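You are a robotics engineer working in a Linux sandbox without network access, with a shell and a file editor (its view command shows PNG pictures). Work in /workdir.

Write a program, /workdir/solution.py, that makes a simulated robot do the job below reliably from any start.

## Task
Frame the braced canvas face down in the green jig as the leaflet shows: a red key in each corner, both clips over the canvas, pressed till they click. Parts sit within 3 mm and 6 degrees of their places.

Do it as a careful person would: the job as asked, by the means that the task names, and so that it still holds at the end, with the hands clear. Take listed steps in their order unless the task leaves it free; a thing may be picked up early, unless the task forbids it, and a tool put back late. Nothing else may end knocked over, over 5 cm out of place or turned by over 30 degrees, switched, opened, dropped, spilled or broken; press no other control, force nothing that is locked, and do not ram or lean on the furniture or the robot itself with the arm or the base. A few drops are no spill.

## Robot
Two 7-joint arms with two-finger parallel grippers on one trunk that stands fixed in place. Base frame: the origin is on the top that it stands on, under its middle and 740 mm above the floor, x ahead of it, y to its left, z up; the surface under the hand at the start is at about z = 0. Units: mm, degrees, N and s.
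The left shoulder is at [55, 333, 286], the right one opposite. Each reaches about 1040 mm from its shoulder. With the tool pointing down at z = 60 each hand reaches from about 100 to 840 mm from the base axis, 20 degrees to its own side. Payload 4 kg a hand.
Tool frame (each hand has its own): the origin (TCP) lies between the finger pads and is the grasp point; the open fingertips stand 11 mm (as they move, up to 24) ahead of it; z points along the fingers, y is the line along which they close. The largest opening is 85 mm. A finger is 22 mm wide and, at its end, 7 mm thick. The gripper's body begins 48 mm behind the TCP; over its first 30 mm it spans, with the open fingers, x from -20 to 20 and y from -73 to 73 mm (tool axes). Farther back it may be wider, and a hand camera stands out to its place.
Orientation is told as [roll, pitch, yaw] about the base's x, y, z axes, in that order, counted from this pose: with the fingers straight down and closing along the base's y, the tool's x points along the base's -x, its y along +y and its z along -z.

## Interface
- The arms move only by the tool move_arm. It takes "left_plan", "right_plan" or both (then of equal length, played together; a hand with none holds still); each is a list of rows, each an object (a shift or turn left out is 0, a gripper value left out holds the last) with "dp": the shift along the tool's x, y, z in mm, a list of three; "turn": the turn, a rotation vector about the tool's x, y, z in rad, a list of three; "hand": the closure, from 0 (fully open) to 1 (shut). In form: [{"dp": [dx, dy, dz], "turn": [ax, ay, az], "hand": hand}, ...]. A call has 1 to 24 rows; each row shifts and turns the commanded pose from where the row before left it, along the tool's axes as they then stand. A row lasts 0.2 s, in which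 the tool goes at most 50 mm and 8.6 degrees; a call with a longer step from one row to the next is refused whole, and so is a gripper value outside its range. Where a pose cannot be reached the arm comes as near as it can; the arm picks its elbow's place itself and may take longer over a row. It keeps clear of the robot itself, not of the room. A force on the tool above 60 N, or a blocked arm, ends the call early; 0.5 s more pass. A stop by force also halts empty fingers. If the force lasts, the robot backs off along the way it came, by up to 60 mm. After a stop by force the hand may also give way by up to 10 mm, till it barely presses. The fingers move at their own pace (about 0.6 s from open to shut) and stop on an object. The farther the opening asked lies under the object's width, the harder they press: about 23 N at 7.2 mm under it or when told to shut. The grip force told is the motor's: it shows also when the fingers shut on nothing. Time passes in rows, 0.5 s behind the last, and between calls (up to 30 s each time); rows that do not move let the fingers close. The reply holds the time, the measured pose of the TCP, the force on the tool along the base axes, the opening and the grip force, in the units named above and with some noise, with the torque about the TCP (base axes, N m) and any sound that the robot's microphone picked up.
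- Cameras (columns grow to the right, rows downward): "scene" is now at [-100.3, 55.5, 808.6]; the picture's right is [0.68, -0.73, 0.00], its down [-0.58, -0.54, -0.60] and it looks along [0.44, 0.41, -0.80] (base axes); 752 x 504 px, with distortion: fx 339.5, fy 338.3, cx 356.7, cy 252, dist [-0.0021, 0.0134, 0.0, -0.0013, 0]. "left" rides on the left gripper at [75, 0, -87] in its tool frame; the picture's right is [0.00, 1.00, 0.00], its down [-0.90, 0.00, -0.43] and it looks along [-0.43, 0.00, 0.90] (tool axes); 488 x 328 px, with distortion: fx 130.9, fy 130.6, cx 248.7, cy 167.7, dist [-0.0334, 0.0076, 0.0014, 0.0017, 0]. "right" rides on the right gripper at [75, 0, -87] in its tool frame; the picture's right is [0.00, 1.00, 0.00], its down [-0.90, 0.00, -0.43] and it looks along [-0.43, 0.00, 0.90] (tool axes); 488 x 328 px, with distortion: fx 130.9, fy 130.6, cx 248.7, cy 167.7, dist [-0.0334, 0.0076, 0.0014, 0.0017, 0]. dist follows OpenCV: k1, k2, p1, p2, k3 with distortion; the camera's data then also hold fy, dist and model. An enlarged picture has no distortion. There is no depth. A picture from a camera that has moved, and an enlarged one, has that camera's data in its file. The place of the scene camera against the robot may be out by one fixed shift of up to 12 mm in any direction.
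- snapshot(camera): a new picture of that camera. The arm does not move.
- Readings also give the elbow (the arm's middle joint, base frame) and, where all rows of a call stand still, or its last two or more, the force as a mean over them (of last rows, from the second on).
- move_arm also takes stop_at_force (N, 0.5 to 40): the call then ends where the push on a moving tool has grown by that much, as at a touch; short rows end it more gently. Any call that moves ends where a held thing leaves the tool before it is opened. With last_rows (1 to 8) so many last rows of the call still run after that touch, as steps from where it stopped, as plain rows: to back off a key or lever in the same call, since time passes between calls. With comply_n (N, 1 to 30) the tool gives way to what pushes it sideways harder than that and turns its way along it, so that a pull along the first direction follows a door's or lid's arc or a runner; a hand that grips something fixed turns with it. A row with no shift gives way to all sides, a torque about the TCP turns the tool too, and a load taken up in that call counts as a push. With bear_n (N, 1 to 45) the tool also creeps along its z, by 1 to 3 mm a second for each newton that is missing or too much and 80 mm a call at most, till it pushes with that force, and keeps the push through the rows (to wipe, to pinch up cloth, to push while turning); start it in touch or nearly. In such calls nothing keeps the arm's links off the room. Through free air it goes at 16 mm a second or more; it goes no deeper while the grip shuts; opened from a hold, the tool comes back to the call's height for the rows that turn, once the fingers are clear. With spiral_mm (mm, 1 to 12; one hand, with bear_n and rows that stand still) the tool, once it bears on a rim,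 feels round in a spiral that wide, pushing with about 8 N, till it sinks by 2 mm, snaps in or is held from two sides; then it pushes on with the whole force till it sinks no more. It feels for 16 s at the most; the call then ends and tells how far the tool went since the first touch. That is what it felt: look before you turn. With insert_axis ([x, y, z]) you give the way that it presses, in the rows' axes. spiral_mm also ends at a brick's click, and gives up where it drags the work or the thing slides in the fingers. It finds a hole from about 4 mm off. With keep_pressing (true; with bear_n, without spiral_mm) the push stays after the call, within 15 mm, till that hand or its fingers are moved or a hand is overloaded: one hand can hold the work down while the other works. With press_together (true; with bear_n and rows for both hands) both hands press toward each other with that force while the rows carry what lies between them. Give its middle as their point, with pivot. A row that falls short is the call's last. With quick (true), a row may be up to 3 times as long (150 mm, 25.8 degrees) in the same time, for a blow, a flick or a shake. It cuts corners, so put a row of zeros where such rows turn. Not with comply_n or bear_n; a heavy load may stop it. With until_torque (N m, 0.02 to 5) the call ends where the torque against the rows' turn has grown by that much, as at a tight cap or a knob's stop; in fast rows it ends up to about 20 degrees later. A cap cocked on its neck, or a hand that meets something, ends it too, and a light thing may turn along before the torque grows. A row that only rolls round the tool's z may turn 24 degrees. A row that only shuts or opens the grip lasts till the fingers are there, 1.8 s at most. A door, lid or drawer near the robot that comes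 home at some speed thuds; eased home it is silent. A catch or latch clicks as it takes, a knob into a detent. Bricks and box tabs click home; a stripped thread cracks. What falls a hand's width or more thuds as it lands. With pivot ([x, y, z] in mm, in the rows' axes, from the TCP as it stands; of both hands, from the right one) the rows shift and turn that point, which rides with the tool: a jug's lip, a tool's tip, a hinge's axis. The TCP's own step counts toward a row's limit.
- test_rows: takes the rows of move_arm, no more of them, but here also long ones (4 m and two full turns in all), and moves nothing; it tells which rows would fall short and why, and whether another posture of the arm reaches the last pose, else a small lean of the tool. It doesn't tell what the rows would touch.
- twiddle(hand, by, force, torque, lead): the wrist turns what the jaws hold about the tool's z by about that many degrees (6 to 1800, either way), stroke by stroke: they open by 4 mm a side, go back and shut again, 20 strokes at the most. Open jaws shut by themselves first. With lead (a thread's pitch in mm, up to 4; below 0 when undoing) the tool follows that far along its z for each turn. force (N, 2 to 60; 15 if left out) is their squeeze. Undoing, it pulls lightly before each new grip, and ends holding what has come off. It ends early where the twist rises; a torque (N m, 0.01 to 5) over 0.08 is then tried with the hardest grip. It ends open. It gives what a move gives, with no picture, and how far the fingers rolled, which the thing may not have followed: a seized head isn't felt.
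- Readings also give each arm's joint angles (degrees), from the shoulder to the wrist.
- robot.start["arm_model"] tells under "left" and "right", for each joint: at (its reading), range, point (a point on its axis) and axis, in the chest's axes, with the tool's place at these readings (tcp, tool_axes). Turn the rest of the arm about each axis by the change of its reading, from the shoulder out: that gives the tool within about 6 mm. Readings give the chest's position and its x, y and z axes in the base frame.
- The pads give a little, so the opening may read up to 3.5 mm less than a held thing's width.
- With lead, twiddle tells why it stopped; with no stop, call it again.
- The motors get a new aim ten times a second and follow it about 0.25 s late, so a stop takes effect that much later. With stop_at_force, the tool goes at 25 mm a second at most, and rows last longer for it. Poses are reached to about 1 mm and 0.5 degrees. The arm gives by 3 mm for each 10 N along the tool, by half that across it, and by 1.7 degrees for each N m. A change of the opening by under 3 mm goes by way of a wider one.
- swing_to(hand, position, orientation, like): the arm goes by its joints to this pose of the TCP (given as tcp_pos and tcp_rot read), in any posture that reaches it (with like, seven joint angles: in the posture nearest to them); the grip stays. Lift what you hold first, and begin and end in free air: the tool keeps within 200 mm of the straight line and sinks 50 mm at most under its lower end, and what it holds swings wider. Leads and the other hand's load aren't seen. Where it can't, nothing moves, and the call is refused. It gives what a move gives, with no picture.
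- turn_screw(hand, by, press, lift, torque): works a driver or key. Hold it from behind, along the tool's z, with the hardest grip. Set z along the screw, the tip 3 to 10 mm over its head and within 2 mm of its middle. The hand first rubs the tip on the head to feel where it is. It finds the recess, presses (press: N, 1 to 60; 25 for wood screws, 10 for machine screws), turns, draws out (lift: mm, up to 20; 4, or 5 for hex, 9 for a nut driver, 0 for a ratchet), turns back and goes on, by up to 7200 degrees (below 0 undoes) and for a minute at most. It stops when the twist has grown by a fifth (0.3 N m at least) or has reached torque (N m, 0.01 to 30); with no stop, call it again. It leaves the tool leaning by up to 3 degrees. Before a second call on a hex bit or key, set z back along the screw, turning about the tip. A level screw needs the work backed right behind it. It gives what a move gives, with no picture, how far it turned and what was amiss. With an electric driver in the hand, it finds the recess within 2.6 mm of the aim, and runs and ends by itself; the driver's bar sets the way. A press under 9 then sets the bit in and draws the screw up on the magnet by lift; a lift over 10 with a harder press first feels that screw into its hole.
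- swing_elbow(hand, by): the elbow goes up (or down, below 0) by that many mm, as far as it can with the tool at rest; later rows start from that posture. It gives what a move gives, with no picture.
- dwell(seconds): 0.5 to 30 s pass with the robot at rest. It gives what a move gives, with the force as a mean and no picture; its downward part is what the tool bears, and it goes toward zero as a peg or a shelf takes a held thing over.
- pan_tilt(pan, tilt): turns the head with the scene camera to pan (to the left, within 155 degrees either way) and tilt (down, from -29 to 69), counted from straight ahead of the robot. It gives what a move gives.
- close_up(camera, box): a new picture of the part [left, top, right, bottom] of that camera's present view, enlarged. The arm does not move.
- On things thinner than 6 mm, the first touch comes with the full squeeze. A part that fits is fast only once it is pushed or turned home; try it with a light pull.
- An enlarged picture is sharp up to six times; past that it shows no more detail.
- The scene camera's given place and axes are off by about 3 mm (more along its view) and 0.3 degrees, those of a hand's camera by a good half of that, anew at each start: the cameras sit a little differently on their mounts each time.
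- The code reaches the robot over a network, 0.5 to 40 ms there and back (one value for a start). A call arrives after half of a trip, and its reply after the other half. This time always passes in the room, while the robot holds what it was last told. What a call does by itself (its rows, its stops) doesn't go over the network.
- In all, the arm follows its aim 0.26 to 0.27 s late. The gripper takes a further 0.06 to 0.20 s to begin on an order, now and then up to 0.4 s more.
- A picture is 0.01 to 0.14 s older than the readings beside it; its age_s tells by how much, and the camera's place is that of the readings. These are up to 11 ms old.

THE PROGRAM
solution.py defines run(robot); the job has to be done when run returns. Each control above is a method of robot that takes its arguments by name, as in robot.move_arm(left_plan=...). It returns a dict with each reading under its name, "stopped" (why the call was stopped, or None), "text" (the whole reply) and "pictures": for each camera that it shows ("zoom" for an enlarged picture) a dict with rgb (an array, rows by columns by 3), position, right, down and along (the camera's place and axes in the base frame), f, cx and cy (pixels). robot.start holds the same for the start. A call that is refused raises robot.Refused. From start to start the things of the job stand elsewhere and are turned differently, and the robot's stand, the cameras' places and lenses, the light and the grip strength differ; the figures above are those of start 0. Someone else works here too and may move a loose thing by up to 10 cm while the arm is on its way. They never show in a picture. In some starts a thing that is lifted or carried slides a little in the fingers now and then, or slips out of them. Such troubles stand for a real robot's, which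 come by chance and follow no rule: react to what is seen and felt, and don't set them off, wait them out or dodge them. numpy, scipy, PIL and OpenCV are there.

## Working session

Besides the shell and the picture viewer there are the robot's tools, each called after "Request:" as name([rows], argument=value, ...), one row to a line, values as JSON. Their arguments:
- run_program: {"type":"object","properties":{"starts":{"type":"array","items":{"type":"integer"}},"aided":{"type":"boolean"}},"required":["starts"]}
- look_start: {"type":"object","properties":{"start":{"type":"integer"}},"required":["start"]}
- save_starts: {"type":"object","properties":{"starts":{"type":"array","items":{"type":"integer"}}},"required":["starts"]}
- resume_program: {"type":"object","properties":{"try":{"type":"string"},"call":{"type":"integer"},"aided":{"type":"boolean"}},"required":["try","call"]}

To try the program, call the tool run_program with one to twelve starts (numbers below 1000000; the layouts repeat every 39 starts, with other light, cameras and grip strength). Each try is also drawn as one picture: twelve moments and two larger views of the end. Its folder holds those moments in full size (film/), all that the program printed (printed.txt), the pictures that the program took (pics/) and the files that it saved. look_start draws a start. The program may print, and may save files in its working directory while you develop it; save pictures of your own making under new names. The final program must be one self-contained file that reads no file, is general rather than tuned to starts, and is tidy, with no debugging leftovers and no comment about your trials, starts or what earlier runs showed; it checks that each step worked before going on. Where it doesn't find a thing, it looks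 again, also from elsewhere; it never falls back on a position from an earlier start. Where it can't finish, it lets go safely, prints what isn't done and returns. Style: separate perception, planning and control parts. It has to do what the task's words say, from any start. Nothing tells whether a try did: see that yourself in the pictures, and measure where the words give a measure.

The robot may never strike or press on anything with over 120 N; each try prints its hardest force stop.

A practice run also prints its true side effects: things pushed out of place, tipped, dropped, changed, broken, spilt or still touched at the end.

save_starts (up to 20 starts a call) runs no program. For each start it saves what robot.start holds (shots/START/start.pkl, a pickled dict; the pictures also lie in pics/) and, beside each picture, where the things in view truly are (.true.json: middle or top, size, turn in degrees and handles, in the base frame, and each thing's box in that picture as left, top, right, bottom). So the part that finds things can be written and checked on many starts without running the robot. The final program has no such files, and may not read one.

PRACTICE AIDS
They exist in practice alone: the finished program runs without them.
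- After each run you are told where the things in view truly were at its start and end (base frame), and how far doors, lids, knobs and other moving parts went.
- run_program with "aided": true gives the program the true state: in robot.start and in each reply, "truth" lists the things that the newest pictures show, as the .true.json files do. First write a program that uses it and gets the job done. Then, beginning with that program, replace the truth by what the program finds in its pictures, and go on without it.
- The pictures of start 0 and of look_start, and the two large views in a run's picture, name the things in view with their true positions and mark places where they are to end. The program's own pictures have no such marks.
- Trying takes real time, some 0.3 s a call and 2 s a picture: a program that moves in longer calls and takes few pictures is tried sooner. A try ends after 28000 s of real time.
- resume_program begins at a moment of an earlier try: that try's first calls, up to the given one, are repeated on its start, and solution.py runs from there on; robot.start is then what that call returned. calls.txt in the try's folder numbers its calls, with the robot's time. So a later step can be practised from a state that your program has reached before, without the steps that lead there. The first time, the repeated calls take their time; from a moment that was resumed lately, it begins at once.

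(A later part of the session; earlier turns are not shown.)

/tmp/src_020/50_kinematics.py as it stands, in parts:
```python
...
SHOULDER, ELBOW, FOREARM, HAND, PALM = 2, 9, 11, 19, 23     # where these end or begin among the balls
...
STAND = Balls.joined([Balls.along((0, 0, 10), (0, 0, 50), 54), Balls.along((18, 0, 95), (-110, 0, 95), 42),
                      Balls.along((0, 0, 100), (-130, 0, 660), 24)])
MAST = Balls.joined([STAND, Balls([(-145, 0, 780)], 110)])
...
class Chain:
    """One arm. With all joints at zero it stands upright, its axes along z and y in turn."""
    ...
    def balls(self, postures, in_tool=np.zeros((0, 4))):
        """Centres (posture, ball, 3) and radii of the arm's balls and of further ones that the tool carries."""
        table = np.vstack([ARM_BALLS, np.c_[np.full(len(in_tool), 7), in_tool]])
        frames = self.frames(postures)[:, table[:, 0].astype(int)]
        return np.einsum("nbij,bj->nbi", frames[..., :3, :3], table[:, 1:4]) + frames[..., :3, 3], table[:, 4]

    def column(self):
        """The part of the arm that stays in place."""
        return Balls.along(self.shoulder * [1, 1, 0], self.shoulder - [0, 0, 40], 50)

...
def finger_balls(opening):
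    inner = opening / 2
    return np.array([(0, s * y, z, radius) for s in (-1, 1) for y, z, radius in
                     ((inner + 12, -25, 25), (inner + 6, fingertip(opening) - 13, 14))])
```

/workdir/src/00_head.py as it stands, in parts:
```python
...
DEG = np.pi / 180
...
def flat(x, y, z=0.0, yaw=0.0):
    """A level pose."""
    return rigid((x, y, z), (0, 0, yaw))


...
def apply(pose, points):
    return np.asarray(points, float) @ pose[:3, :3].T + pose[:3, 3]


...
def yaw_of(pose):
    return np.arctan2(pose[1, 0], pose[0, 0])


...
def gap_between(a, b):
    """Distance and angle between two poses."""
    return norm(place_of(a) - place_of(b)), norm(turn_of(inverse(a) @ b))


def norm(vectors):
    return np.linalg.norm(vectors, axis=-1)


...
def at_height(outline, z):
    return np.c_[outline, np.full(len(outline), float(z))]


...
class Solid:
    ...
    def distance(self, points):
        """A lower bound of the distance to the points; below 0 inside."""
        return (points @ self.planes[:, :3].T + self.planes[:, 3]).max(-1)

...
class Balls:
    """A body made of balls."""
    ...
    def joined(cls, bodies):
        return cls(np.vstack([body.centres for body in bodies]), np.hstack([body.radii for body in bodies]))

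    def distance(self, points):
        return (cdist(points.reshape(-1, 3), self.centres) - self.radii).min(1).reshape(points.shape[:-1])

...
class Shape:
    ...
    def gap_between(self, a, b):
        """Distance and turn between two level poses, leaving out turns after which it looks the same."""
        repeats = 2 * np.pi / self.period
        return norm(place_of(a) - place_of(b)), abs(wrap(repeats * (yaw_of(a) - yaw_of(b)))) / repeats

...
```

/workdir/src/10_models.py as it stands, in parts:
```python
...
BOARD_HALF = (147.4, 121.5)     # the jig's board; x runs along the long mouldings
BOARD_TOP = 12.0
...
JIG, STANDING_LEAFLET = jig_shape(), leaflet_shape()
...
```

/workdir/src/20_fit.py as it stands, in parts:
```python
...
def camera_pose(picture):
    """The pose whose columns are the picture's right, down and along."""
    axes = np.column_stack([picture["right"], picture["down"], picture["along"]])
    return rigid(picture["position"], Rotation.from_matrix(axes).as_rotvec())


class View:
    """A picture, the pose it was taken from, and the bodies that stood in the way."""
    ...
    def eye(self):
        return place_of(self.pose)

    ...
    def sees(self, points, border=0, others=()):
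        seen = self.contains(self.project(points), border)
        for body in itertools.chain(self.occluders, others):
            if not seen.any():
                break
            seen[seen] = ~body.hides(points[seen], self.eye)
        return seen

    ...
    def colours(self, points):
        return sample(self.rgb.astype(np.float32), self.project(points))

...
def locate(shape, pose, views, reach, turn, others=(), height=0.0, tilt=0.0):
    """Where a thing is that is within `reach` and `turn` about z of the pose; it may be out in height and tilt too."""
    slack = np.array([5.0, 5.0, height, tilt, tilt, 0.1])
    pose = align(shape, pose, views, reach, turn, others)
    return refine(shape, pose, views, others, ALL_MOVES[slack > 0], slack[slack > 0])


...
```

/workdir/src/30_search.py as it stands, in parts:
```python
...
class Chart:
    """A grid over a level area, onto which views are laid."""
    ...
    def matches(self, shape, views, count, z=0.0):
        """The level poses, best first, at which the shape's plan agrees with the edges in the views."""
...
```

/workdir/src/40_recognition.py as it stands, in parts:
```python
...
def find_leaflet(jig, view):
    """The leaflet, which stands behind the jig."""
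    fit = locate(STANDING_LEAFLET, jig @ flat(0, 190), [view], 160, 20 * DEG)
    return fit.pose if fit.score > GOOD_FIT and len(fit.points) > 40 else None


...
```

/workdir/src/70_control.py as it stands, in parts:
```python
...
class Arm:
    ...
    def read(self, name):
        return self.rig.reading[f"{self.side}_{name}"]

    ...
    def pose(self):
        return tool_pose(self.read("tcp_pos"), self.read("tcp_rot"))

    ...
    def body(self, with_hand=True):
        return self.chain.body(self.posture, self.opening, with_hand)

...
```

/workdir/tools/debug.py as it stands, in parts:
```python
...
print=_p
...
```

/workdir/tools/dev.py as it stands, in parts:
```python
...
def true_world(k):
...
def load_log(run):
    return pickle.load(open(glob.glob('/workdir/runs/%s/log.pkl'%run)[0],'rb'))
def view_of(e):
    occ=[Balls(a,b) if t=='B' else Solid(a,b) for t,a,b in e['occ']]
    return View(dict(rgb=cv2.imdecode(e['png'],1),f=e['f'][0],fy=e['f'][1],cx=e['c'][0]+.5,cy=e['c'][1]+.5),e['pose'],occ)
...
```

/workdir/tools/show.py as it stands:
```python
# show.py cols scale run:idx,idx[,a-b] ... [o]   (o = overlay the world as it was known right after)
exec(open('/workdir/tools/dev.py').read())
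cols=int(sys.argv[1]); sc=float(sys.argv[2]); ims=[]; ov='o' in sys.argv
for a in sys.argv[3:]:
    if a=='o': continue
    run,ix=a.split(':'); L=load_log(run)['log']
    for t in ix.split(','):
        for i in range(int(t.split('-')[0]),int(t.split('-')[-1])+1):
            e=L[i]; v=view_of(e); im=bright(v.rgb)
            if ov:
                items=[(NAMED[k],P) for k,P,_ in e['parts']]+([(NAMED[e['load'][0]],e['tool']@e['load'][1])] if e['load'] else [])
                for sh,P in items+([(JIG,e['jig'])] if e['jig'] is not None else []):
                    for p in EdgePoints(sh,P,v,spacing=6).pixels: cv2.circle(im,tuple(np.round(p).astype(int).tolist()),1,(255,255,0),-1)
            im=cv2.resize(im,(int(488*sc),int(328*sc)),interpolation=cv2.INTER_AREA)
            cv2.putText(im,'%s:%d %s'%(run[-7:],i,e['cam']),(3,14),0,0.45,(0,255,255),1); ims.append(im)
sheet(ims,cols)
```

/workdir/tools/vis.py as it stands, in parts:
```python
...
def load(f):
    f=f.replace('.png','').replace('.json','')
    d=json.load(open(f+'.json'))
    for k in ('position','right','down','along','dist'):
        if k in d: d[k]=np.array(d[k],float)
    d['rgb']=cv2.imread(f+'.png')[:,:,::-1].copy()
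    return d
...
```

```bash
cd /workdir; grep -n "REFUSED" runs/027_start42/trace.txt | head -3; awk 'NR>=88' runs/027_start42/trace.txt | cut -c1-330 | head -60; python3 tools/show.py 3 0.7 027_start156:0-6
```

```text
102:[ 478|251] REFUSED swing_to was refused: it found no way there; nothing moved
104:[ 479|252] REFUSED swing_to was refused: it found no way there; nothing moved
106:[ 480|253] REFUSED swing_to was refused: it found no way there; nothing moved
[ 400|224]   rec key OK (135.3 87.3 0.0|-15.4) d (-0.1 0.3 0.0|0.3) 0.86:0.86  [97]
[ 405|227]   grip 21.9 F 37 err [0. 0. 1.]
[ 410|230]   inhand key 0.87:0.87 (0.3 0.0 -0.0|-0.0 0.2 0.1) [98]
[ 410|231]   frame (-0.7 -0.7 0.0|0.0) (0.7 -0.5 0.0|0.1) (-0.2 -0.6 0.0|-0.1) (0.4 0.1 0.0|0.0) [99]
[ 417|235]   lower left 0.2 part-seat (-0.7 0.6 0.2|0.3 0.0 -0.0) F [0.1 0.7 0.3]
[ 423|240]   press 0.5 F [-0.5  0.8  1.9]
[ 425|242]   key seen True [100]
[ 425|242] FITTED key 3 (-0.4 0.1 0.0|0.0) 100
[ 425|242] PLAN key left (60.3 405.2 0.0|46.0) -> None (9.5 384.2 0.0|46.0) lean 60 gc 5.0 open 0 cost 7.8 12.5s
[ 425|242]   route 4 1.8s
[ 450|247] see [ 60.3 405.2  15. ] 1 None 101
[ 459|249] see [ 60.3 405.2  15. ] 1 left 101
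[ 459|250]   rec key OK (60.2 405.2 0.0|47.0) d (-0.1 0.0 0.0|1.0) 0.86:0.86  [101]
[ 459|250] PLAN key left (60.2 405.2 0.0|47.0) -> None (9.4 384.2 0.0|47.0) lean 60 gc 5.0 open 0 cost 8.4 12.5s
[ 478|251] REFUSED swing_to was refused: it found no way there; nothing moved
[ 478|251]   from [array([163. ,  63.6, -70.2, 128.9,  24.6,  73. ,  58.8]), array([36.7, -8.1, -2.5, 62.2, -0.4, 99.8,  0.4])] {'hand': array('left', dtype='<U4'), 'position': array([ 45.3, 408.6, 114.5]), 'orientation': array([ -0.,  60., 167.]), 'like': array([161.9,  79.8, -73.3, 131.4,  29.8,  72.7, 102.6])}
[ 479|252] REFUSED swing_to was refused: it found no way there; nothing moved
[ 479|252]   from [array([162.9,  68.3, -72.8, 128.8,  25.3,  72.2,  70.2]), array([36.7, -8.1, -2.5, 62.2, -0.4, 99.8,  0.4])] {'hand': array('left', dtype='<U4'), 'position': array([ 45.3, 408.6, 114.5]), 'orientation': array([ -0.,  60., 167.]), 'like': array([161.9,  79.8, -73.3, 131.4,  29.8,  72.7, 102.6])}
[ 480|253] REFUSED swing_to was refused: it found no way there; nothing moved
[ 480|253]   from [array([162.4,  69.4, -73.4, 129.3,  26. ,  72. ,  71.8]), array([36.7, -8.1, -2.5, 62.2, -0.4, 99.8,  0.4])] {'hand': array('left', dtype='<U4'), 'position': array([ 45.3, 408.6, 114.5]), 'orientation': array([ -0.,  60., 167.]), 'like': array([161.9,  79.8, -73.3, 131.4,  29.8,  72.7, 102.6])}
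[ 480|253] Setback: swing_to was refused: it found no way there; nothing moved
[ 480|253] PLAN key left (60.2 405.2 0.0|47.0) -> None (9.4 384.2 0.0|47.0) lean 60 gc 5.0 open 0 cost 8.0 13.8s
[ 480|253] REFUSED swing_to was refused: it found no way there; nothing moved
[ 480|253]   from [array([162.4,  69.4, -73.4, 129.3,  26. ,  72. ,  71.8]), array([36.7, -8.1, -2.5, 62.2, -0.4, 99.8,  0.4])] {'hand': array('left', dtype='<U4'), 'position': array([ 45.3, 408.6, 114.5]), 'orientation': array([ -0.,  60., 167.]), 'like': array([161.9,  79.8, -73.3, 131.4,  29.8,  72.7, 102.6])}
[ 495|254] REFUSED swing_to was refused: it found no way there; nothing moved
[ 495|254]   from [array([164.3,  76.4, -75.2, 130. ,  26.5,  71.1,  88. ]), array([36.7, -8.1, -2.5, 62.2, -0.4, 99.8,  0.4])] {'hand': array('left', dtype='<U4'), 'position': array([ 45.3, 408.6, 114.5]), 'orientation': array([ -0.,  60., 167.]), 'like': array([161.9,  79.8, -73.3, 131.4,  29.8,  72.7, 102.6])}
[ 496|255] REFUSED swing_to was refused: it found no way there; nothing moved
[ 496|255]   from [array([163.4,  77.8, -74.6, 130.5,  27.7,  71.7,  92.9]), array([36.7, -8.1, -2.5, 62.2, -0.4, 99.8,  0.4])] {'hand': array('left', dtype='<U4'), 'position': array([ 45.3, 408.6, 114.5]), 'orientation': array([ -0.,  60., 167.]), 'like': array([161.9,  79.8, -73.3, 131.4,  29.8,  72.7, 102.6])}
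[ 496|255] Setback: swing_to was refused: it found no way there; nothing moved
[ 496|255] PLAN key left (60.2 405.2 0.0|47.0) -> None (9.4 384.2 0.0|47.0) lean 60 gc 5.0 open 0 cost 8.1 14.2s
[ 496|255] REFUSED swing_to was refused: it found no way there; nothing moved
[ 496|255]   from [array([163.4,  77.8, -74.6, 130.5,  27.7,  71.7,  92.9]), array([36.7, -8.1, -2.5, 62.2, -0.4, 99.8,  0.4])] {'hand': array('left', dtype='<U4'), 'position': array([ 45.3, 408.6, 114.5]), 'orientation': array([ -0.,  60., 167.]), 'like': array([161.9,  79.8, -73.3, 131.4,  29.8,  72.7, 102.6])}
[ 512|256] REFUSED swing_to was refused: it found no way there; nothing moved
[ 512|256]   from [array([162.5,  76. , -74.5, 130.5,  27.5,  69.9,  98.4]), array([36.7, -8.1, -2.5, 62.2, -0.4, 99.8,  0.4])] {'hand': array('left', dtype='<U4'), 'position': array([ 45.3, 408.6, 114.5]), 'orientation': array([ -0.,  60., 167.]), 'like': array([161.9,  79.8, -73.3, 131.4,  29.8,  72.7, 102.6])}
[ 513|257] REFUSED swing_to was refused: it found no way there; nothing moved
[ 513|257]   from [array([162.4,  77.2, -74.1, 130.8,  28.2,  70.8,  99.7]), array([36.7, -8.1, -2.5, 62.2, -0.4, 99.8,  0.4])] {'hand': array('left', dtype='<U4'), 'position': array([ 45.3, 408.6, 114.5]), 'orientation': array([ -0.,  60., 167.]), 'like': array([161.9,  79.8, -73.3, 131.4,  29.8,  72.7, 102.6])}
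[ 513|257] Setback: swing_to was refused: it found no way there; nothing moved
[ 513|257] PLAN key left (60.2 405.2 0.0|47.0) -> None (9.4 384.2 0.0|47.0) lean 60 gc 5.0 open 0 cost 8.4 11.4s
[ 513|257] REFUSED swing_to was refused: it found no way there; nothing moved
[ 513|257]   from [array([162.4,  77.2, -74.1, 130.8,  28.2,  70.8,  99.7]), array([36.7, -8.1, -2.5, 62.2, -0.4, 99.8,  0.4])] {'hand': array('left', dtype='<U4'), 'position': array([ 45.3, 408.6, 114.5]), 'orientation': array([ -0.,  60., 167.]), 'like': array([161.9,  79.8, -73.3, 131.4,  29.8,  72.7, 102.6])}
[ 525|258] REFUSED swing_to was refused: it found no way there; nothing moved
[ 525|258]   from [array([162.8,  77.7, -74.2, 130.8,  28.7,  71.4, 100.6]), array([36.7, -8.1, -2.5, 62.2, -0.4, 99.8,  0.4])] {'hand': array('left', dtype='<U4'), 'position': array([ 45.3, 408.6, 114.5]), 'orientation': array([ -0.,  60., 167.]), 'like': array([161.9,  79.8, -73.3, 131.4,  29.8,  72.7, 102.6])}
[ 526|259] REFUSED swing_to was refused: it found no way there; nothing moved
[ 526|259]   from [array([161.7,  83.6, -71.2, 129.3,  27.6,  70.8, 102.2]), array([36.7, -8.1, -2.5, 62.2, -0.4, 99.8,  0.4])] {'hand': array('left', dtype='<U4'), 'position': array([ 45.3, 408.6, 114.5]), 'orientation': array([ -0.,  60., 167.]), 'like': array([161.9,  79.8, -73.3, 131.4,  29.8,  72.7, 102.6])}
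[ 526|259] Setback: swing_to was refused: it found no way there; nothing moved
[ 526|259] PLAN key left (60.2 405.2 0.0|47.0) -> None (9.4 384.2 0.0|47.0) lean 60 gc 5.0 open 0 cost 8.7 11.4s
[ 526|259] REFUSED swing_to was refused: it found no way there; nothing moved
[ 526|259]   from [array([161.7,  83.6, -71.2, 129.3,  27.6,  70.8, 102.2]), array([36.7, -8.1, -2.5, 62.2, -0.4, 99.8,  0.4])] {'hand': array('left', dtype='<U4'), 'position': array([ 45.3, 408.6, 114.5]), 'orientation': array([ -0.,  60., 167.]), 'like': array([161.9,  79.8, -73.3, 131.4,  29.8,  72.7, 102.6])}
[ 538|260] REFUSED swing_to was refused: it found no way there; nothing moved
[ 538|260]   from [array([159.9,  81.5, -71.9, 130.3,  29.3,  70.5, 102.1]), array([36.7, -8.1, -2.5, 62.2, -0.4, 99.8,  0.4])] {'hand': array('left', dtype='<U4'), 'position': array([ 45.3, 408.6, 114.5]), 'orientation': array([ -0.,  60., 167.]), 'like': array([161.9,  79.8, -73.3, 131.4,  29.8,  72.7, 102.6])}
[ 539|261] REFUSED swing_to was refused: it found no way there; nothing moved
[ 539|261]   from [array([161.7,  80.7, -73.4, 130.4,  29.7,  70.9, 102.6]), array([36.7, -8.1, -2.5, 62.2, -0.4, 99.8,  0.4])] {'hand': array('left', dtype='<U4'), 'position': array([ 45.3, 408.6, 114.5]), 'orientation': array([ -0.,  60., 167.]), 'like': array([161.9,  79.8, -73.3, 131.4,  29.8,  72.7, 102.6])}
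[ 539|261] Setback: swing_to was refused: it found no way there; nothing moved
[ 539|261] PLAN key left (60.2 405.2 0.0|47.0) -> None (9.4 384.2 0.0|47.0) lean 60 gc 5.0 open 0 cost 9.0 11.8s
[ 539|261] REFUSED swing_to was refused: it found no way there; nothing moved
[ 539|261]   from [array([161.7,  80.7, -73.4, 130.4,  29.7,  70.9, 102.6]), array([36.7, -8.1, -2.5, 62.2, -0.4, 99.8,  0.4])] {'hand': array('left', dtype='<U4'), 'position': array([ 45.3, 408.6, 114.5]), 'orientation': array([ -0.,  60., 167.]), 'like': array([161.9,  79.8, -73.3, 131.4,  29.8,  72.7, 102.6])}
[ 552|262] REFUSED swing_to was refused: it found no way there; nothing moved
[ 552|262]   from [array([161.4,  80.4, -72.9, 130.4,  29.8,  70.9, 102.2]), array([36.7, -8.1, -2.5, 62.2, -0.4, 99.8,  0.4])] {'hand': array('left', dtype='<U4'), 'position': array([ 45.3, 408.6, 114.5]), 'orientation': array([ -0.,  60., 167.]), 'like': array([161.9,  79.8, -73.3, 131.4,  29.8,  72.7, 102.6])}
[ 553|263] REFUSED swing_to was refused: it found no way there; nothing moved
[ 553|263]   from [array([162.4,  80.8, -72.6, 130. ,  29.9,  71.6, 102.4]), array([36.7, -8.1, -2.5, 62.2, -0.4, 99.8,  0.4])] {'hand': array('left', dtype='<U4'), 'position': array([ 45.3, 408.6, 114.5]), 'orientation': array([ -0.,  60., 167.]), 'like': array([161.9,  79.8, -73.3, 131.4,  29.8,  72.7, 102.6])}
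```

View /workdir/view/a.png

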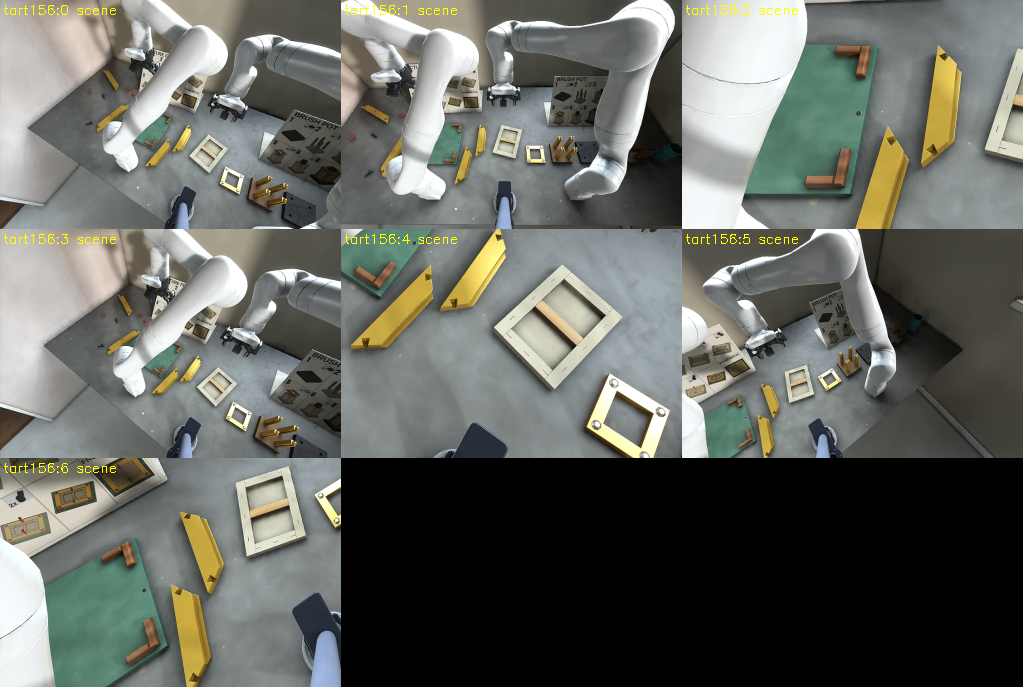

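View /workdir/runs/027_start156/pics/000_scene.png

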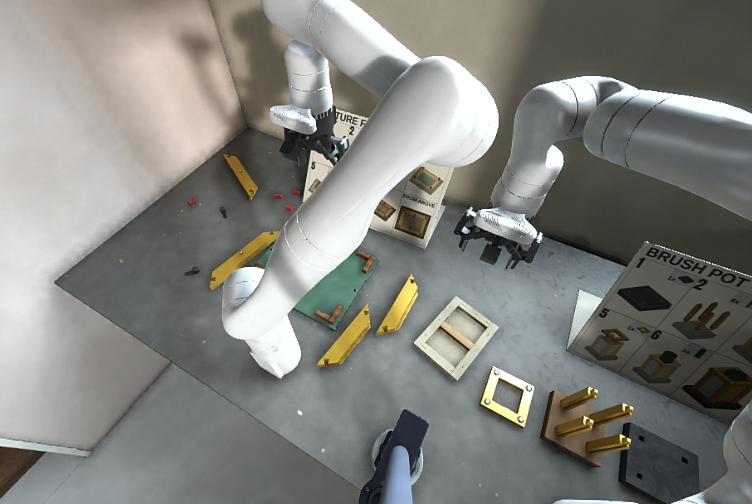

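```bash
cd /workdir; sed -n 20,80p tools/dev.py; cat > /tmp/t3.py <<'E'
exec(open('/workdir/tools/dev.py').read())
import re as _re
w,C,q=true_world(3)
def gaps(side,p):
    ch=C[side]; c,r=ch.balls(p,finger_balls(30)); c=c[0]
    col=ch.column().distance(c[FOREARM:])-r[FOREARM:]
    ua=(norm(c[HAND:,None]-c[None,:ELBOW])-r[:ELBOW]-r[HAND:,None])
    m=MAST.distance(c)-r
    return 'col %.0f(b%d) upper %.0f mast %.0f(b%d) z %.0f'%(col.min(),col.argmin()+FOREARM,ua.min(),m[2:].min(),m[2:].argmin()+2,(c[:,2]-r).min())
seen=set()
for f in sorted(glob.glob('runs/0*/trace.txt')):
    n=0
    for l in open(f):
        if '  from [array' in l and 'like' in l:
            arr=[np.array(eval('['+a+']')) for a in _re.findall(r'array\(\[([^\]]*)\]\)',l)]
            side='left' if "'left'" in l else 'right'
            a=arr[side=='right']; b=arr[-1]; key=(f,tuple((a/6).round()),tuple(b.round()))
            if key in seen or n>3: continue
            seen.add(key); n+=1
            print(f[5:-10],side,a.round().astype(int).tolist(),gaps(side,a*DEG),'->',b.round().astype(int).tolist(),gaps(side,b*DEG))
print(gaps('left',np.array([161.4,80.4,-72.9,130.4,29.8,70.9,102.2])*DEG),gaps('left',np.array([162.4,80.8,-72.6,130.,29.9,71.6,102.4])*DEG))
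E
timeout 200 python3 /tmp/t3.py
```

```text
def truth_pose(t):
    k=KIND[t['name']]; P=flat(t['centre'][0],t['centre'][1],0,t['yaw']*DEG)
    return P@flat(0,{'long moulding':-3.5,'short moulding':-3.5,'clip':-11.5}.get(k,0))
def truths(layout):
    out=[]
    for f in sorted(glob.glob('/workdir/shots/%d/pics/*.true.json'%layout)):
        for t in json.load(open(f))['things']:
            if t['name'] in KIND:
                P=truth_pose(t)
                if not any(k==KIND[t['name']] and norm(P[:3,3]-Q[:3,3])<5 for k,Q in out): out.append((KIND[t['name']],P))
    return out
def tiles(start):
    d=pickle.load(open('/workdir/runs/014_start%d/tiles.pkl'%start,'rb'))
    vs=[View(dict(rgb=e['rgb'],f=e['f'][0],fy=e['f'][1],cx=e['c'][0]+.5,cy=e['c'][1]+.5),e['pose'],[Balls(*e['occ'])]) for e in d['log']]
    return d,vs
def true_world(k):
    s=pickle.load(open('/workdir/shots/%d/start.pkl'%k,'rb')); JJ=pickle.load(open('/workdir/tools/jigs.pkl','rb'))
    w=World(); w.jig=JJ[k]; w.left,w.back,w.front=-600,445,-375
    x,y=w.jig[:2,3]; yaw=round(yaw_of(w.jig)/DEG/45)*45; w.jig=flat(round((x-45)/50)*50+45,round(y/50)*50,0,-np.pi/2) if yaw==-90 else flat(347,217,0,yaw*DEG)
    C={a:Chain(s['arm_model'][a],s['chest position']) for a in ('left','right')}
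    q={a:np.radians(s[a+'_joint angles']) for a in C}
    p=s['pictures']['scene']; v=View(p,camera_pose(p),[Balls.joined([C[a].body(q[a]) for a in C])])
    w.leaflet=find_leaflet(w.jig,v)
    w.parts=[Part(kk,SHAPES[kk],P) for kk,P in truths(k)+([('key',flat(60.1,405.2,0,47*DEG))] if k==3 else [])]
    return w,C,q
def load_log(run):
    return pickle.load(open(glob.glob('/workdir/runs/%s/log.pkl'%run)[0],'rb'))
def view_of(e):
    occ=[Balls(a,b) if t=='B' else Solid(a,b) for t,a,b in e['occ']]
    return View(dict(rgb=cv2.imdecode(e['png'],1),f=e['f'][0],fy=e['f'][1],cx=e['c'][0]+.5,cy=e['c'][1]+.5),e['pose'],occ)
def bright(rgb):
    g=200/max(np.percentile(rgb,97),1); return np.clip(rgb[:,:,::-1]*max(g,1),0,255).astype(np.uint8).copy()
NAMED={k+('' if i==0 else str(i)):s for k,l in LIES.items() for i,s in enumerate(l)}
NAME={s:k for k,s in NAMED.items()}
def world_of(e):
    w=World(); w.jig,w.leaflet=e['jig'],e['leaflet']; w.left,w.back,w.front=e.get('b',(-600,445,-375))
    w.parts=[Part(k.rstrip('1234'),NAMED[k],P,pl) for k,P,pl in e['parts']]
    return w
018_start50 left [0, 23, -87, 104, -36, 108, 122] col 215(b25) upper 111 mast 78(b23) z 236 -> [-166, -5, 15, 136, -9, 67, -24] col 31(b23) upper 29 mast 217(b11) z 185
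024_start84 left [-39, -8, 1, 62, 0, 100, 0] col 390(b11) upper 238 mast 173(b9) z 236 -> [-28, 12, 0, 135, 0, 33, 88] col 135(b25) upper 159 mast 272(b2) z 99
024_start85 left [14, 17, -5, 63, 1, 100, 38] col 385(b11) upper 238 mast 256(b2) z 236 -> [30, 53, 0, 129, 106, 64, 88] col 213(b15) upper 231 mast 244(b2) z 49
025_start120 left [-24, -8, 0, 62, 1, 100, 0] col 390(b11) upper 238 mast 175(b9) z 236 -> [-25, 55, -15, 117, 20, 76, 81] col 60(b29) upper 118 mast 300(b2) z 48
025_start120 left [-16, 8, -5, 68, 1, 104, 21] col 351(b29) upper 220 mast 264(b2) z 236 -> [-25, 55, -15, 117, 20, 76, 81] col 60(b29) upper 118 mast 300(b2) z 48
025_start120 left [-18, 8, -5, 74, 0, 98, 28] col 339(b29) upper 229 mast 264(b9) z 236 -> [-25, 55, -15, 117, 20, 76, 81] col 60(b29) upper 118 mast 300(b2) z 48
025_start120 left [-16, 11, 0, 73, 0, 97, 24] col 354(b29) upper 234 mast 265(b2) z 236 -> [-25, 55, -15, 117, 20, 76, 81] col 60(b29) upper 118 mast 300(b2) z 48
025_start124 right [62, 44, 8, 40, 2, 85, 106] col 396(b11) upper 302 mast 210(b8) z 236 -> [82, 76, 15, 46, 58, 60, 158] col 372(b11) upper 324 mast 84(b8) z 48
025_start124 right [60, 54, 3, 24, -2, 102, 118] col 401(b11) upper 259 mast 215(b5) z 236 -> [82, 76, 15, 46, 58, 60, 158] col 372(b11) upper 324 mast 84(b8) z 48
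025_start124 right [59, 56, 2, 20, -2, 103, 122] col 401(b11) upper 256 mast 214(b4) z 236 -> [82, 76, 15, 46, 58, 60, 158] col 372(b11) upper 324 mast 84(b8) z 48
025_start124 right [59, 56, 2, 20, -2, 103, 122] col 401(b11) upper 256 mast 214(b4) z 236 -> [40, -8, 0, 62, 0, 100, 0] col 390(b11) upper 239 mast 223(b10) z 236
025_start128 left [32, 6, 12, 84, -1, 91, 22] col 316(b29) upper 231 mast 214(b9) z 236 -> [66, 63, 46, 128, 103, 25, 80] col 226(b15) upper 241 mast 188(b6) z 48
025_start128 left [28, 8, 14, 84, -2, 88, 32] col 319(b28) upper 236 mast 222(b9) z 236 -> [66, 63, 46, 128, 103, 25, 80] col 226(b15) upper 241 mast 188(b6) z 48
025_start128 left [27, 9, 11, 89, -2, 82, 51] col 303(b25) upper 238 mast 225(b9) z 236 -> [66, 63, 46, 128, 103, 25, 80] col 226(b15) upper 241 mast 188(b6) z 48
025_start128 left [5, 24, -5, 66, 2, 90, 85] col 380(b11) upper 260 mast 262(b2) z 236 -> [44, 53, 15, 127, 101, 52, 88] col 225(b15) upper 241 mast 231(b2) z 48
025_start136 right [72, 65, 18, 27, 7, 96, 75] col 392(b11) upper 287 mast 151(b8) z 149 -> [8, 36, -26, 94, -49, 66, 35] col 342(b11) upper 289 mast 263(b3) z 236
025_start136 right [72, 65, 18, 27, 7, 96, 75] col 392(b11) upper 287 mast 150(b8) z 149 -> [40, -8, 0, 62, 0, 100, 0] col 390(b11) upper 239 mast 223(b10) z 236
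026_start136 right [-13, 38, 1, 90, -1, 52, -32] col 347(b11) upper 310 mast 281(b3) z 87 -> [-47, 35, -22, 100, -33, 47, -108] col 335(b11) upper 292 mast 304(b3) z 145
026_start136 right [-13, 38, 1, 90, -1, 52, -32] col 347(b11) upper 310 mast 281(b3) z 87 -> [-46, 28, -25, 109, -37, 28, -125] col 328(b11) upper 286 mast 298(b3) z 159
027_start42 left [163, 64, -70, 129, 25, 73, 59] col 8(b29) upper 39 mast 190(b6) z 95 -> [162, 80, -73, 131, 30, 73, 103] col -6(b29) upper 16 mast 190(b5) z 95
027_start42 left [163, 68, -73, 129, 25, 72, 70] col 15(b29) upper 46 mast 192(b6) z 97 -> [162, 80, -73, 131, 30, 73, 103] col -6(b29) upper 16 mast 190(b5) z 95
027_start42 left [162, 69, -73, 129, 26, 72, 72] col 13(b29) upper 47 mast 191(b5) z 96 -> [162, 80, -73, 131, 30, 73, 103] col -6(b29) upper 16 mast 190(b5) z 95
027_start42 left [164, 76, -75, 130, 26, 71, 88] col 14(b28) upper 37 mast 198(b5) z 104 -> [162, 80, -73, 131, 30, 73, 103] col -6(b29) upper 16 mast 190(b5) z 95
col 8(b28) upper 27 mast 189(b5) z 91 col 8(b29) upper 29 mast 193(b5) z 90
```

```bash
cd /workdir; cat > /tmp/t4.py <<'E'
exec(open('/workdir/tools/dev.py').read())
for k in sorted(int(d.split('/')[-1]) for d in glob.glob('shots/*')):
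    s=pickle.load(open('shots/%d/start.pkl'%k,'rb'))
    print(k,*[ (np.round(s[a+'_tcp_pos']).astype(int).tolist(),np.round(s[a+'_joint angles']).astype(int).tolist()) for a in ('left','right')],s['head pan, tilt'])
L=load_log('027_start156')['log']
for i in (0,1,3,5):
    v=view_of(L[i]); 
    ms=Chart(np.eye(4), (-100, -700), (900, 900), 4).matches(JIG, [v], 3)
    print(i,[(round(s,2),p[:2,3].round(),round(yaw_of(p)/DEG)) for s,p in ms])
for i in (2,6):
    v=view_of(L[i]); f=locate(JIG,flat(295,400,0,-np.pi/2),[v],14,4*DEG,height=12); print(i,f.score,f.detail_scores,f.pose[:3,3],len(f.points))
E
timeout 200 python3 /tmp/t4.py; head -3 runs/027_start156/calls.txt | cut -c1-300
```

```text
0 ([208, 782, 273], [-62, 24, 16, 82, -7, 74, -102]) ([376, 2, 322], [47, 20, 1, 78, 0, 81, 134]) [42.9, 52.9]
1 ([432, 157, 316], [-2, 18, -37, 87, 11, 78, 144]) ([376, -265, 343], [120, -31, 74, 100, 30, 90, 131]) [-10.9, 68.8]
2 ([68, 805, 298], [-71, 24, 28, 79, -12, 79, -80]) ([374, 33, 294], [49, 24, 0, 78, 0, 78, 131]) [30.3, 58.6]
3 ([476, 262, 303], [-29, 26, -59, 87, 23, 80, 149]) ([491, -234, 258], [-24, 32, -60, 89, 28, 75, 141]) [8.7, 68.8]
4 ([386, 491, 308], [5, 9, 37, 98, -6, 74, -147]) ([370, 69, 316], [54, 27, 3, 69, -1, 84, 129]) [12.9, 62.5]
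5 ([65, 802, 295], [-76, 24, 21, 80, -8, 78, -83]) ([374, 44, 301], [52, 25, 4, 75, -2, 80, 132]) [26.6, 62.7]
6 ([65, 801, 295], [-78, 23, 18, 80, -7, 78, -84]) ([376, 12, 286], [46, 23, -1, 82, 0, 76, 132]) [31.1, 58.2]
7 ([376, 1, 262], [43, 22, -4, 87, 2, 71, 133]) ([431, -399, 249], [45, 29, 83, 105, -30, 74, -134]) [-18.9, 68.5]
8 ([541, 44, 346], [24, 37, -15, 48, 9, 96, 145]) ([369, -275, 340], [116, -30, 72, 101, 29, 89, 132]) [-1.4, 68.3]
9 ([543, 32, 293], [22, 39, -22, 56, 14, 87, 140]) ([518, -495, 295], [11, 31, 53, 78, -25, 83, -139]) [-5.6, 68.1]
10 ([414, 201, 281], [-14, 16, -43, 98, 11, 71, 148]) ([452, -82, 303], [17, 24, -23, 79, 9, 79, 140]) [1.8, 66.2]
11 ([540, 61, 282], [14, 38, -32, 62, 19, 84, 138]) ([466, -450, 262], [16, 21, 46, 94, -16, 71, -147]) [5.9, 68.1]
12 ([65, 801, 260], [-80, 24, 14, 85, -6, 72, -85]) ([375, 32, 310], [50, 24, 2, 76, -1, 80, 132]) [36.9, 61.1]
13 ([427, 171, 324], [-2, 15, -33, 88, 8, 79, 148]) ([500, -212, 245], [-17, 32, -50, 88, 25, 72, 143]) [2.3, 68.8]
14 ([169, 662, 340], [-65, 5, 8, 95, -1, 80, -107]) ([376, 0, 260], [44, 23, -3, 87, 1, 70, 133]) [25.9, 58.6]
15 ([62, 676, 352], [-86, 5, 5, 93, 0, 82, -90]) ([374, 41, 257], [49, 26, -1, 82, 0, 72, 130]) [29.7, 62.8]
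16 ([66, 802, 294], [-78, 24, 18, 80, -7, 78, -84]) ([376, 15, 336], [49, 22, 2, 74, -1, 84, 133]) [44.1, 63.8]
17 ([432, 159, 270], [-3, 20, -38, 94, 13, 71, 143]) ([459, -290, 285], [-43, 39, -86, 93, 39, 85, 135]) [1.8, 65.2]
18 ([494, 568, 249], [-11, 29, 28, 81, -14, 73, -139]) ([376, 18, 344], [48, 22, 0, 72, 0, 86, 132]) [16.6, 63.8]
19 ([454, 75, 348], [22, 23, -17, 71, 7, 87, 142]) ([522, -394, 254], [27, 31, 56, 87, -26, 76, -148]) [-6.6, 66.0]
0 [(0.32, array([232., 484.]), 168), (0.31, array([252.,  40.]), 171), (0.29, array([ 272., -396.]), 90)]
1 [(0.32, array([312., 272.]), 0), (0.31, array([288., 396.]), 90), (0.3, array([244.,  44.]), 171)]
3 [(0.31, array([252.,  40.]), 171), (0.29, array([232., 484.]), 168), (0.28, array([ 272., -392.]), 90)]
5 [(0.35, array([256., 300.]), 177), (0.33, array([284., 272.]), 90), (0.3, array([244.,  44.]), 171)]
2 0.8566910580559485 [np.float64(0.8458893354333535), np.float64(0.8180019541502533)] [290.93 398.62  -9.82] 244
6 0.8435624834366264 [np.float64(0.7994905447991794), np.float64(0.8187071186613266)] [289.59 401.76 -10.69] 159
1 0.1 s close_up
2 2.0 s pan_tilt
3 2.0 s close_up
```

Request:
save_starts(starts=[156,195,234,273,170,209,248,287,172,211,250,289,162,201,240,279,160,174,199,213])

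```text
shots/156: start.pkl, pics/000_scene.true.json, pics/000_right.true.json, pics/000_left.true.json
shots/195: start.pkl, pics/000_scene.true.json, pics/000_right.true.json, pics/000_left.true.json
shots/234: start.pkl, pics/000_scene.true.json, pics/000_right.true.json, pics/000_left.true.json
shots/273: start.pkl, pics/000_scene.true.json, pics/000_right.true.json, pics/000_left.true.json
shots/170: start.pkl, pics/000_scene.true.json, pics/000_right.true.json, pics/000_left.true.json
shots/209: start.pkl, pics/000_scene.true.json, pics/000_right.true.json, pics/000_left.true.json
shots/248: start.pkl, pics/000_scene.true.json, pics/000_right.true.json, pics/000_left.true.json
shots/287: start.pkl, pics/000_scene.true.json, pics/000_right.true.json, pics/000_left.true.json
shots/172: start.pkl, pics/000_scene.true.json, pics/000_right.true.json, pics/000_left.true.json
shots/211: start.pkl, pics/000_scene.true.json, pics/000_right.true.json, pics/000_left.true.json
shots/250: start.pkl, pics/000_scene.true.json, pics/000_right.true.json, pics/000_left.true.json
shots/289: start.pkl, pics/000_scene.true.json, pics/000_right.true.json, pics/000_left.true.json
shots/162: start.pkl, pics/000_scene.true.json, pics/000_right.true.json, pics/000_left.true.json
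shots/201: start.pkl, pics/000_scene.true.json, pics/000_right.true.json, pics/000_left.true.json
shots/240: start.pkl, pics/000_scene.true.json, pics/000_right.true.json, pics/000_left.true.json
shots/279: start.pkl, pics/000_scene.true.json, pics/000_right.true.json, pics/000_left.true.json
shots/160: start.pkl, pics/000_scene.true.json, pics/000_right.true.json, pics/000_left.true.json
shots/174: start.pkl, pics/000_scene.true.json, pics/000_right.true.json, pics/000_left.true.json
shots/199: start.pkl, pics/000_scene.true.json, pics/000_right.true.json, pics/000_left.true.json
shots/213: start.pkl, pics/000_scene.true.json, pics/000_right.true.json, pics/000_left.true.json
```

```bash
cd /workdir; cat > /tmp/t5.py <<'E'
exec(open('/workdir/tools/dev.py').read())
JJ=pickle.load(open('/workdir/tools/jigs.pkl','rb'))
def greenness(pose,view):
    x,y=np.meshgrid(np.linspace(-1,1,9),np.linspace(-1,1,9))
    pts=apply(pose,at_height(np.c_[x.ravel(),y.ravel()]*0.9*BOARD_HALF,BOARD_TOP)); pts=pts[view.sees(pts)]
    if not len(pts): return 0
    r,g,b=view.colours(pts).T
    return (g>1.15*r+2).sum()/(len(pts)+5)
for k in sorted(int(d.split('/')[-1]) for d in glob.glob('shots/*')):
    s=pickle.load(open('shots/%d/start.pkl'%k,'rb'))
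    C={a:Chain(s['arm_model'][a],s['chest position']) for a in ('left','right')}
    q={a:np.radians(s[a+'_joint angles']) for a in C}
    p=s['pictures']['scene']; v=View(p,camera_pose(p),[Balls.joined([C[a].body(q[a]) for a in C]+[STAND])])
    ms=Chart(np.eye(4), (-100, -700), (900, 900), 4).matches(JIG, [v], 12)
    T=JJ[k%39]; rank=[i for i,(sc,P) in enumerate(ms) if JIG.gap_between(P,T)[0]<25 and JIG.gap_between(P,T)[1]<0.1]
    gs=[greenness(P,v) for _,P in ms]; best=int(np.argmax([sc+0.3*g for (sc,_),g in zip(ms,gs)]))
    vis=v.sees(apply(T,JIG.skin)).mean()
    lf=find_leaflet(T,v)
    r=[round(float(norm(np.array(s[a+'_tcp_pos'][:2])-C[a].shoulder[:2]))) for a in C]
    print(k,'vis %.2f'%vis,'rank',rank[:1],'best',best,'%.2f g%.2f'%(ms[best][0],gs[best]),'maxother g %.2f'%max(g for i,g in enumerate(gs) if i not in rank),'leaf',None if lf is None else '%.2f'%v.sees(apply(lf,STANDING_LEAFLET.skin)).mean(),'r',r,np.round(q['left']/DEG).astype(int).tolist() if k>20 else '')
E
timeout 500 python3 /tmp/t5.py
```

```text
0 vis 0.74 rank [0] best 0 0.48 g0.77 maxother g 0.68 leaf 1.00 r [475, 458] 
1 vis 1.00 rank [0] best 0 0.69 g0.78 maxother g 0.72 leaf 0.89 r [411, 322] 
2 vis 0.83 rank [0] best 0 0.61 g0.80 maxother g 0.78 leaf 0.88 r [475, 481] 
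3 vis 1.00 rank [0] best 0 0.68 g0.74 maxother g 0.71 leaf 0.93 r [422, 441] 
4 vis 1.00 rank [0] best 0 0.67 g0.79 maxother g 0.67 leaf 0.65 r [363, 505] 
5 vis 0.85 rank [0] best 0 0.64 g0.82 maxother g 0.83 leaf 0.77 r [472, 488] 
6 vis 0.75 rank [0] best 0 0.48 g0.75 maxother g 0.83 leaf 1.00 r [471, 466] 
7 vis 1.00 rank [0] best 0 0.68 g0.77 maxother g 0.72 leaf 0.75 r [456, 377] 
8 vis 1.00 rank [0] best 0 0.66 g0.77 maxother g 0.74 leaf 1.00 r [560, 314] 
9 vis 1.00 rank [0] best 0 0.68 g0.78 maxother g 0.73 leaf 0.97 r [567, 487] 
10 vis 1.00 rank [0] best 0 0.67 g0.74 maxother g 0.66 leaf 0.77 r [376, 464] 
11 vis 1.00 rank [0] best 0 0.68 g0.78 maxother g 0.71 leaf 0.95 r [551, 423] 
12 vis 0.85 rank [0] best 0 0.64 g0.82 maxother g 0.83 leaf 1.00 r [471, 480] 
13 vis 1.00 rank [0] best 0 0.69 g0.76 maxother g 0.71 leaf 0.87 r [400, 456] 
14 vis 0.75 rank [0] best 0 0.50 g0.75 maxother g 0.65 leaf 1.00 r [350, 457] 
15 vis 0.85 rank [0] best 0 0.62 g0.82 maxother g 0.82 leaf 0.77 r [346, 486] 
16 vis 0.75 rank [0] best 0 0.50 g0.76 maxother g 0.82 leaf 0.95 r [473, 468] 
17 vis 1.00 rank [0] best 0 0.67 g0.45 maxother g 0.42 leaf 0.92 r [409, 401] 
18 vis 1.00 rank [0] best 0 0.68 g0.79 maxother g 0.78 leaf 0.80 r [495, 470] 
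19 vis 1.00 rank [0] best 0 0.64 g0.77 maxother g 0.74 leaf 0.89 r [469, 466] 
156 vis 0.41 rank [6] best 6 0.25 g0.62 maxother g 0.28 leaf None r [322, 460] [-130, -40, -70, 101, -37, 94, -117]
160 vis 1.00 rank [0] best 0 0.68 g0.78 maxother g 0.71 leaf 0.74 r [388, 461] [24, 15, 58, 92, -13, 80, -146]
162 vis 0.75 rank [0] best 0 0.49 g0.73 maxother g 0.79 leaf 0.98 r [347, 473] [-81, 5, 10, 95, -1, 80, -89]
170 vis 0.75 rank [0] best 0 0.47 g0.79 maxother g 0.70 leaf 0.93 r [475, 484] [-78, 25, 17, 83, -8, 73, -84]
172 vis 0.75 rank [0] best 0 0.51 g0.77 maxother g 0.83 leaf 0.99 r [472, 493] [-81, 24, 14, 85, -6, 71, -85]
174 vis 1.00 rank [0] best 0 0.69 g0.79 maxother g 0.77 leaf 0.71 r [381, 485] [16, 14, 51, 97, -11, 74, -142]
195 vis 0.74 rank [0] best 0 0.50 g0.78 maxother g 0.83 leaf 0.95 r [349, 493] [-52, 6, 23, 99, -2, 76, -104]
199 vis 1.00 rank [0] best 0 0.69 g0.77 maxother g 0.66 leaf 0.73 r [351, 481] [-14, 9, 26, 107, -4, 65, -139]
201 vis 0.75 rank [0] best 0 0.49 g0.77 maxother g 0.83 leaf 0.95 r [347, 485] [-84, 5, 6, 95, 0, 80, -90]
209 vis 0.75 rank [0] best 0 0.50 g0.76 maxother g 0.75 leaf 0.87 r [350, 500] [-70, 5, 21, 93, -2, 82, -89]
211 vis 0.75 rank [0] best 0 0.51 g0.78 maxother g 0.85 leaf 1.00 r [472, 570] [-76, 23, 21, 79, -8, 79, -83]
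213 vis 1.00 rank [0] best 0 0.70 g0.78 maxother g 0.79 leaf 0.64 r [408, 485] [18, 19, 56, 92, -16, 78, -140]
234 vis 0.75 rank [0] best 0 0.51 g0.78 maxother g 0.83 leaf 0.95 r [475, 495] [-56, 26, 25, 86, -12, 70, -98]
240 vis 0.74 rank [0] best 0 0.49 g0.77 maxother g 0.79 leaf 0.89 r [347, 501] [-82, 5, 9, 98, -1, 77, -89]
248 vis 0.76 rank [0] best 0 0.52 g0.77 maxother g 0.66 leaf 1.00 r [475, 463] [-76, 24, 19, 82, -8, 75, -84]
250 vis 0.74 rank [0] best 0 0.50 g0.77 maxother g 0.80 leaf 0.99 r [346, 476] [-86, 5, 5, 97, 0, 78, -90]
273 vis 0.74 rank [0] best 0 0.48 g0.77 maxother g 0.79 leaf 0.99 r [350, 481] [-49, 6, 26, 96, -2, 79, -105]
279 vis 0.75 rank [0] best 0 0.47 g0.77 maxother g 0.83 leaf 0.99 r [470, 472] [-62, 23, 16, 82, -6, 76, -102]
287 vis 0.75 rank [0] best 0 0.50 g0.75 maxother g 0.76 leaf 1.00 r [350, 460] [-65, 5, 8, 94, -1, 81, -107]
289 vis 0.74 rank [0] best 0 0.49 g0.77 maxother g 0.82 leaf 1.00 r [347, 468] [-84, 5, 6, 96, -1, 79, -89]
```

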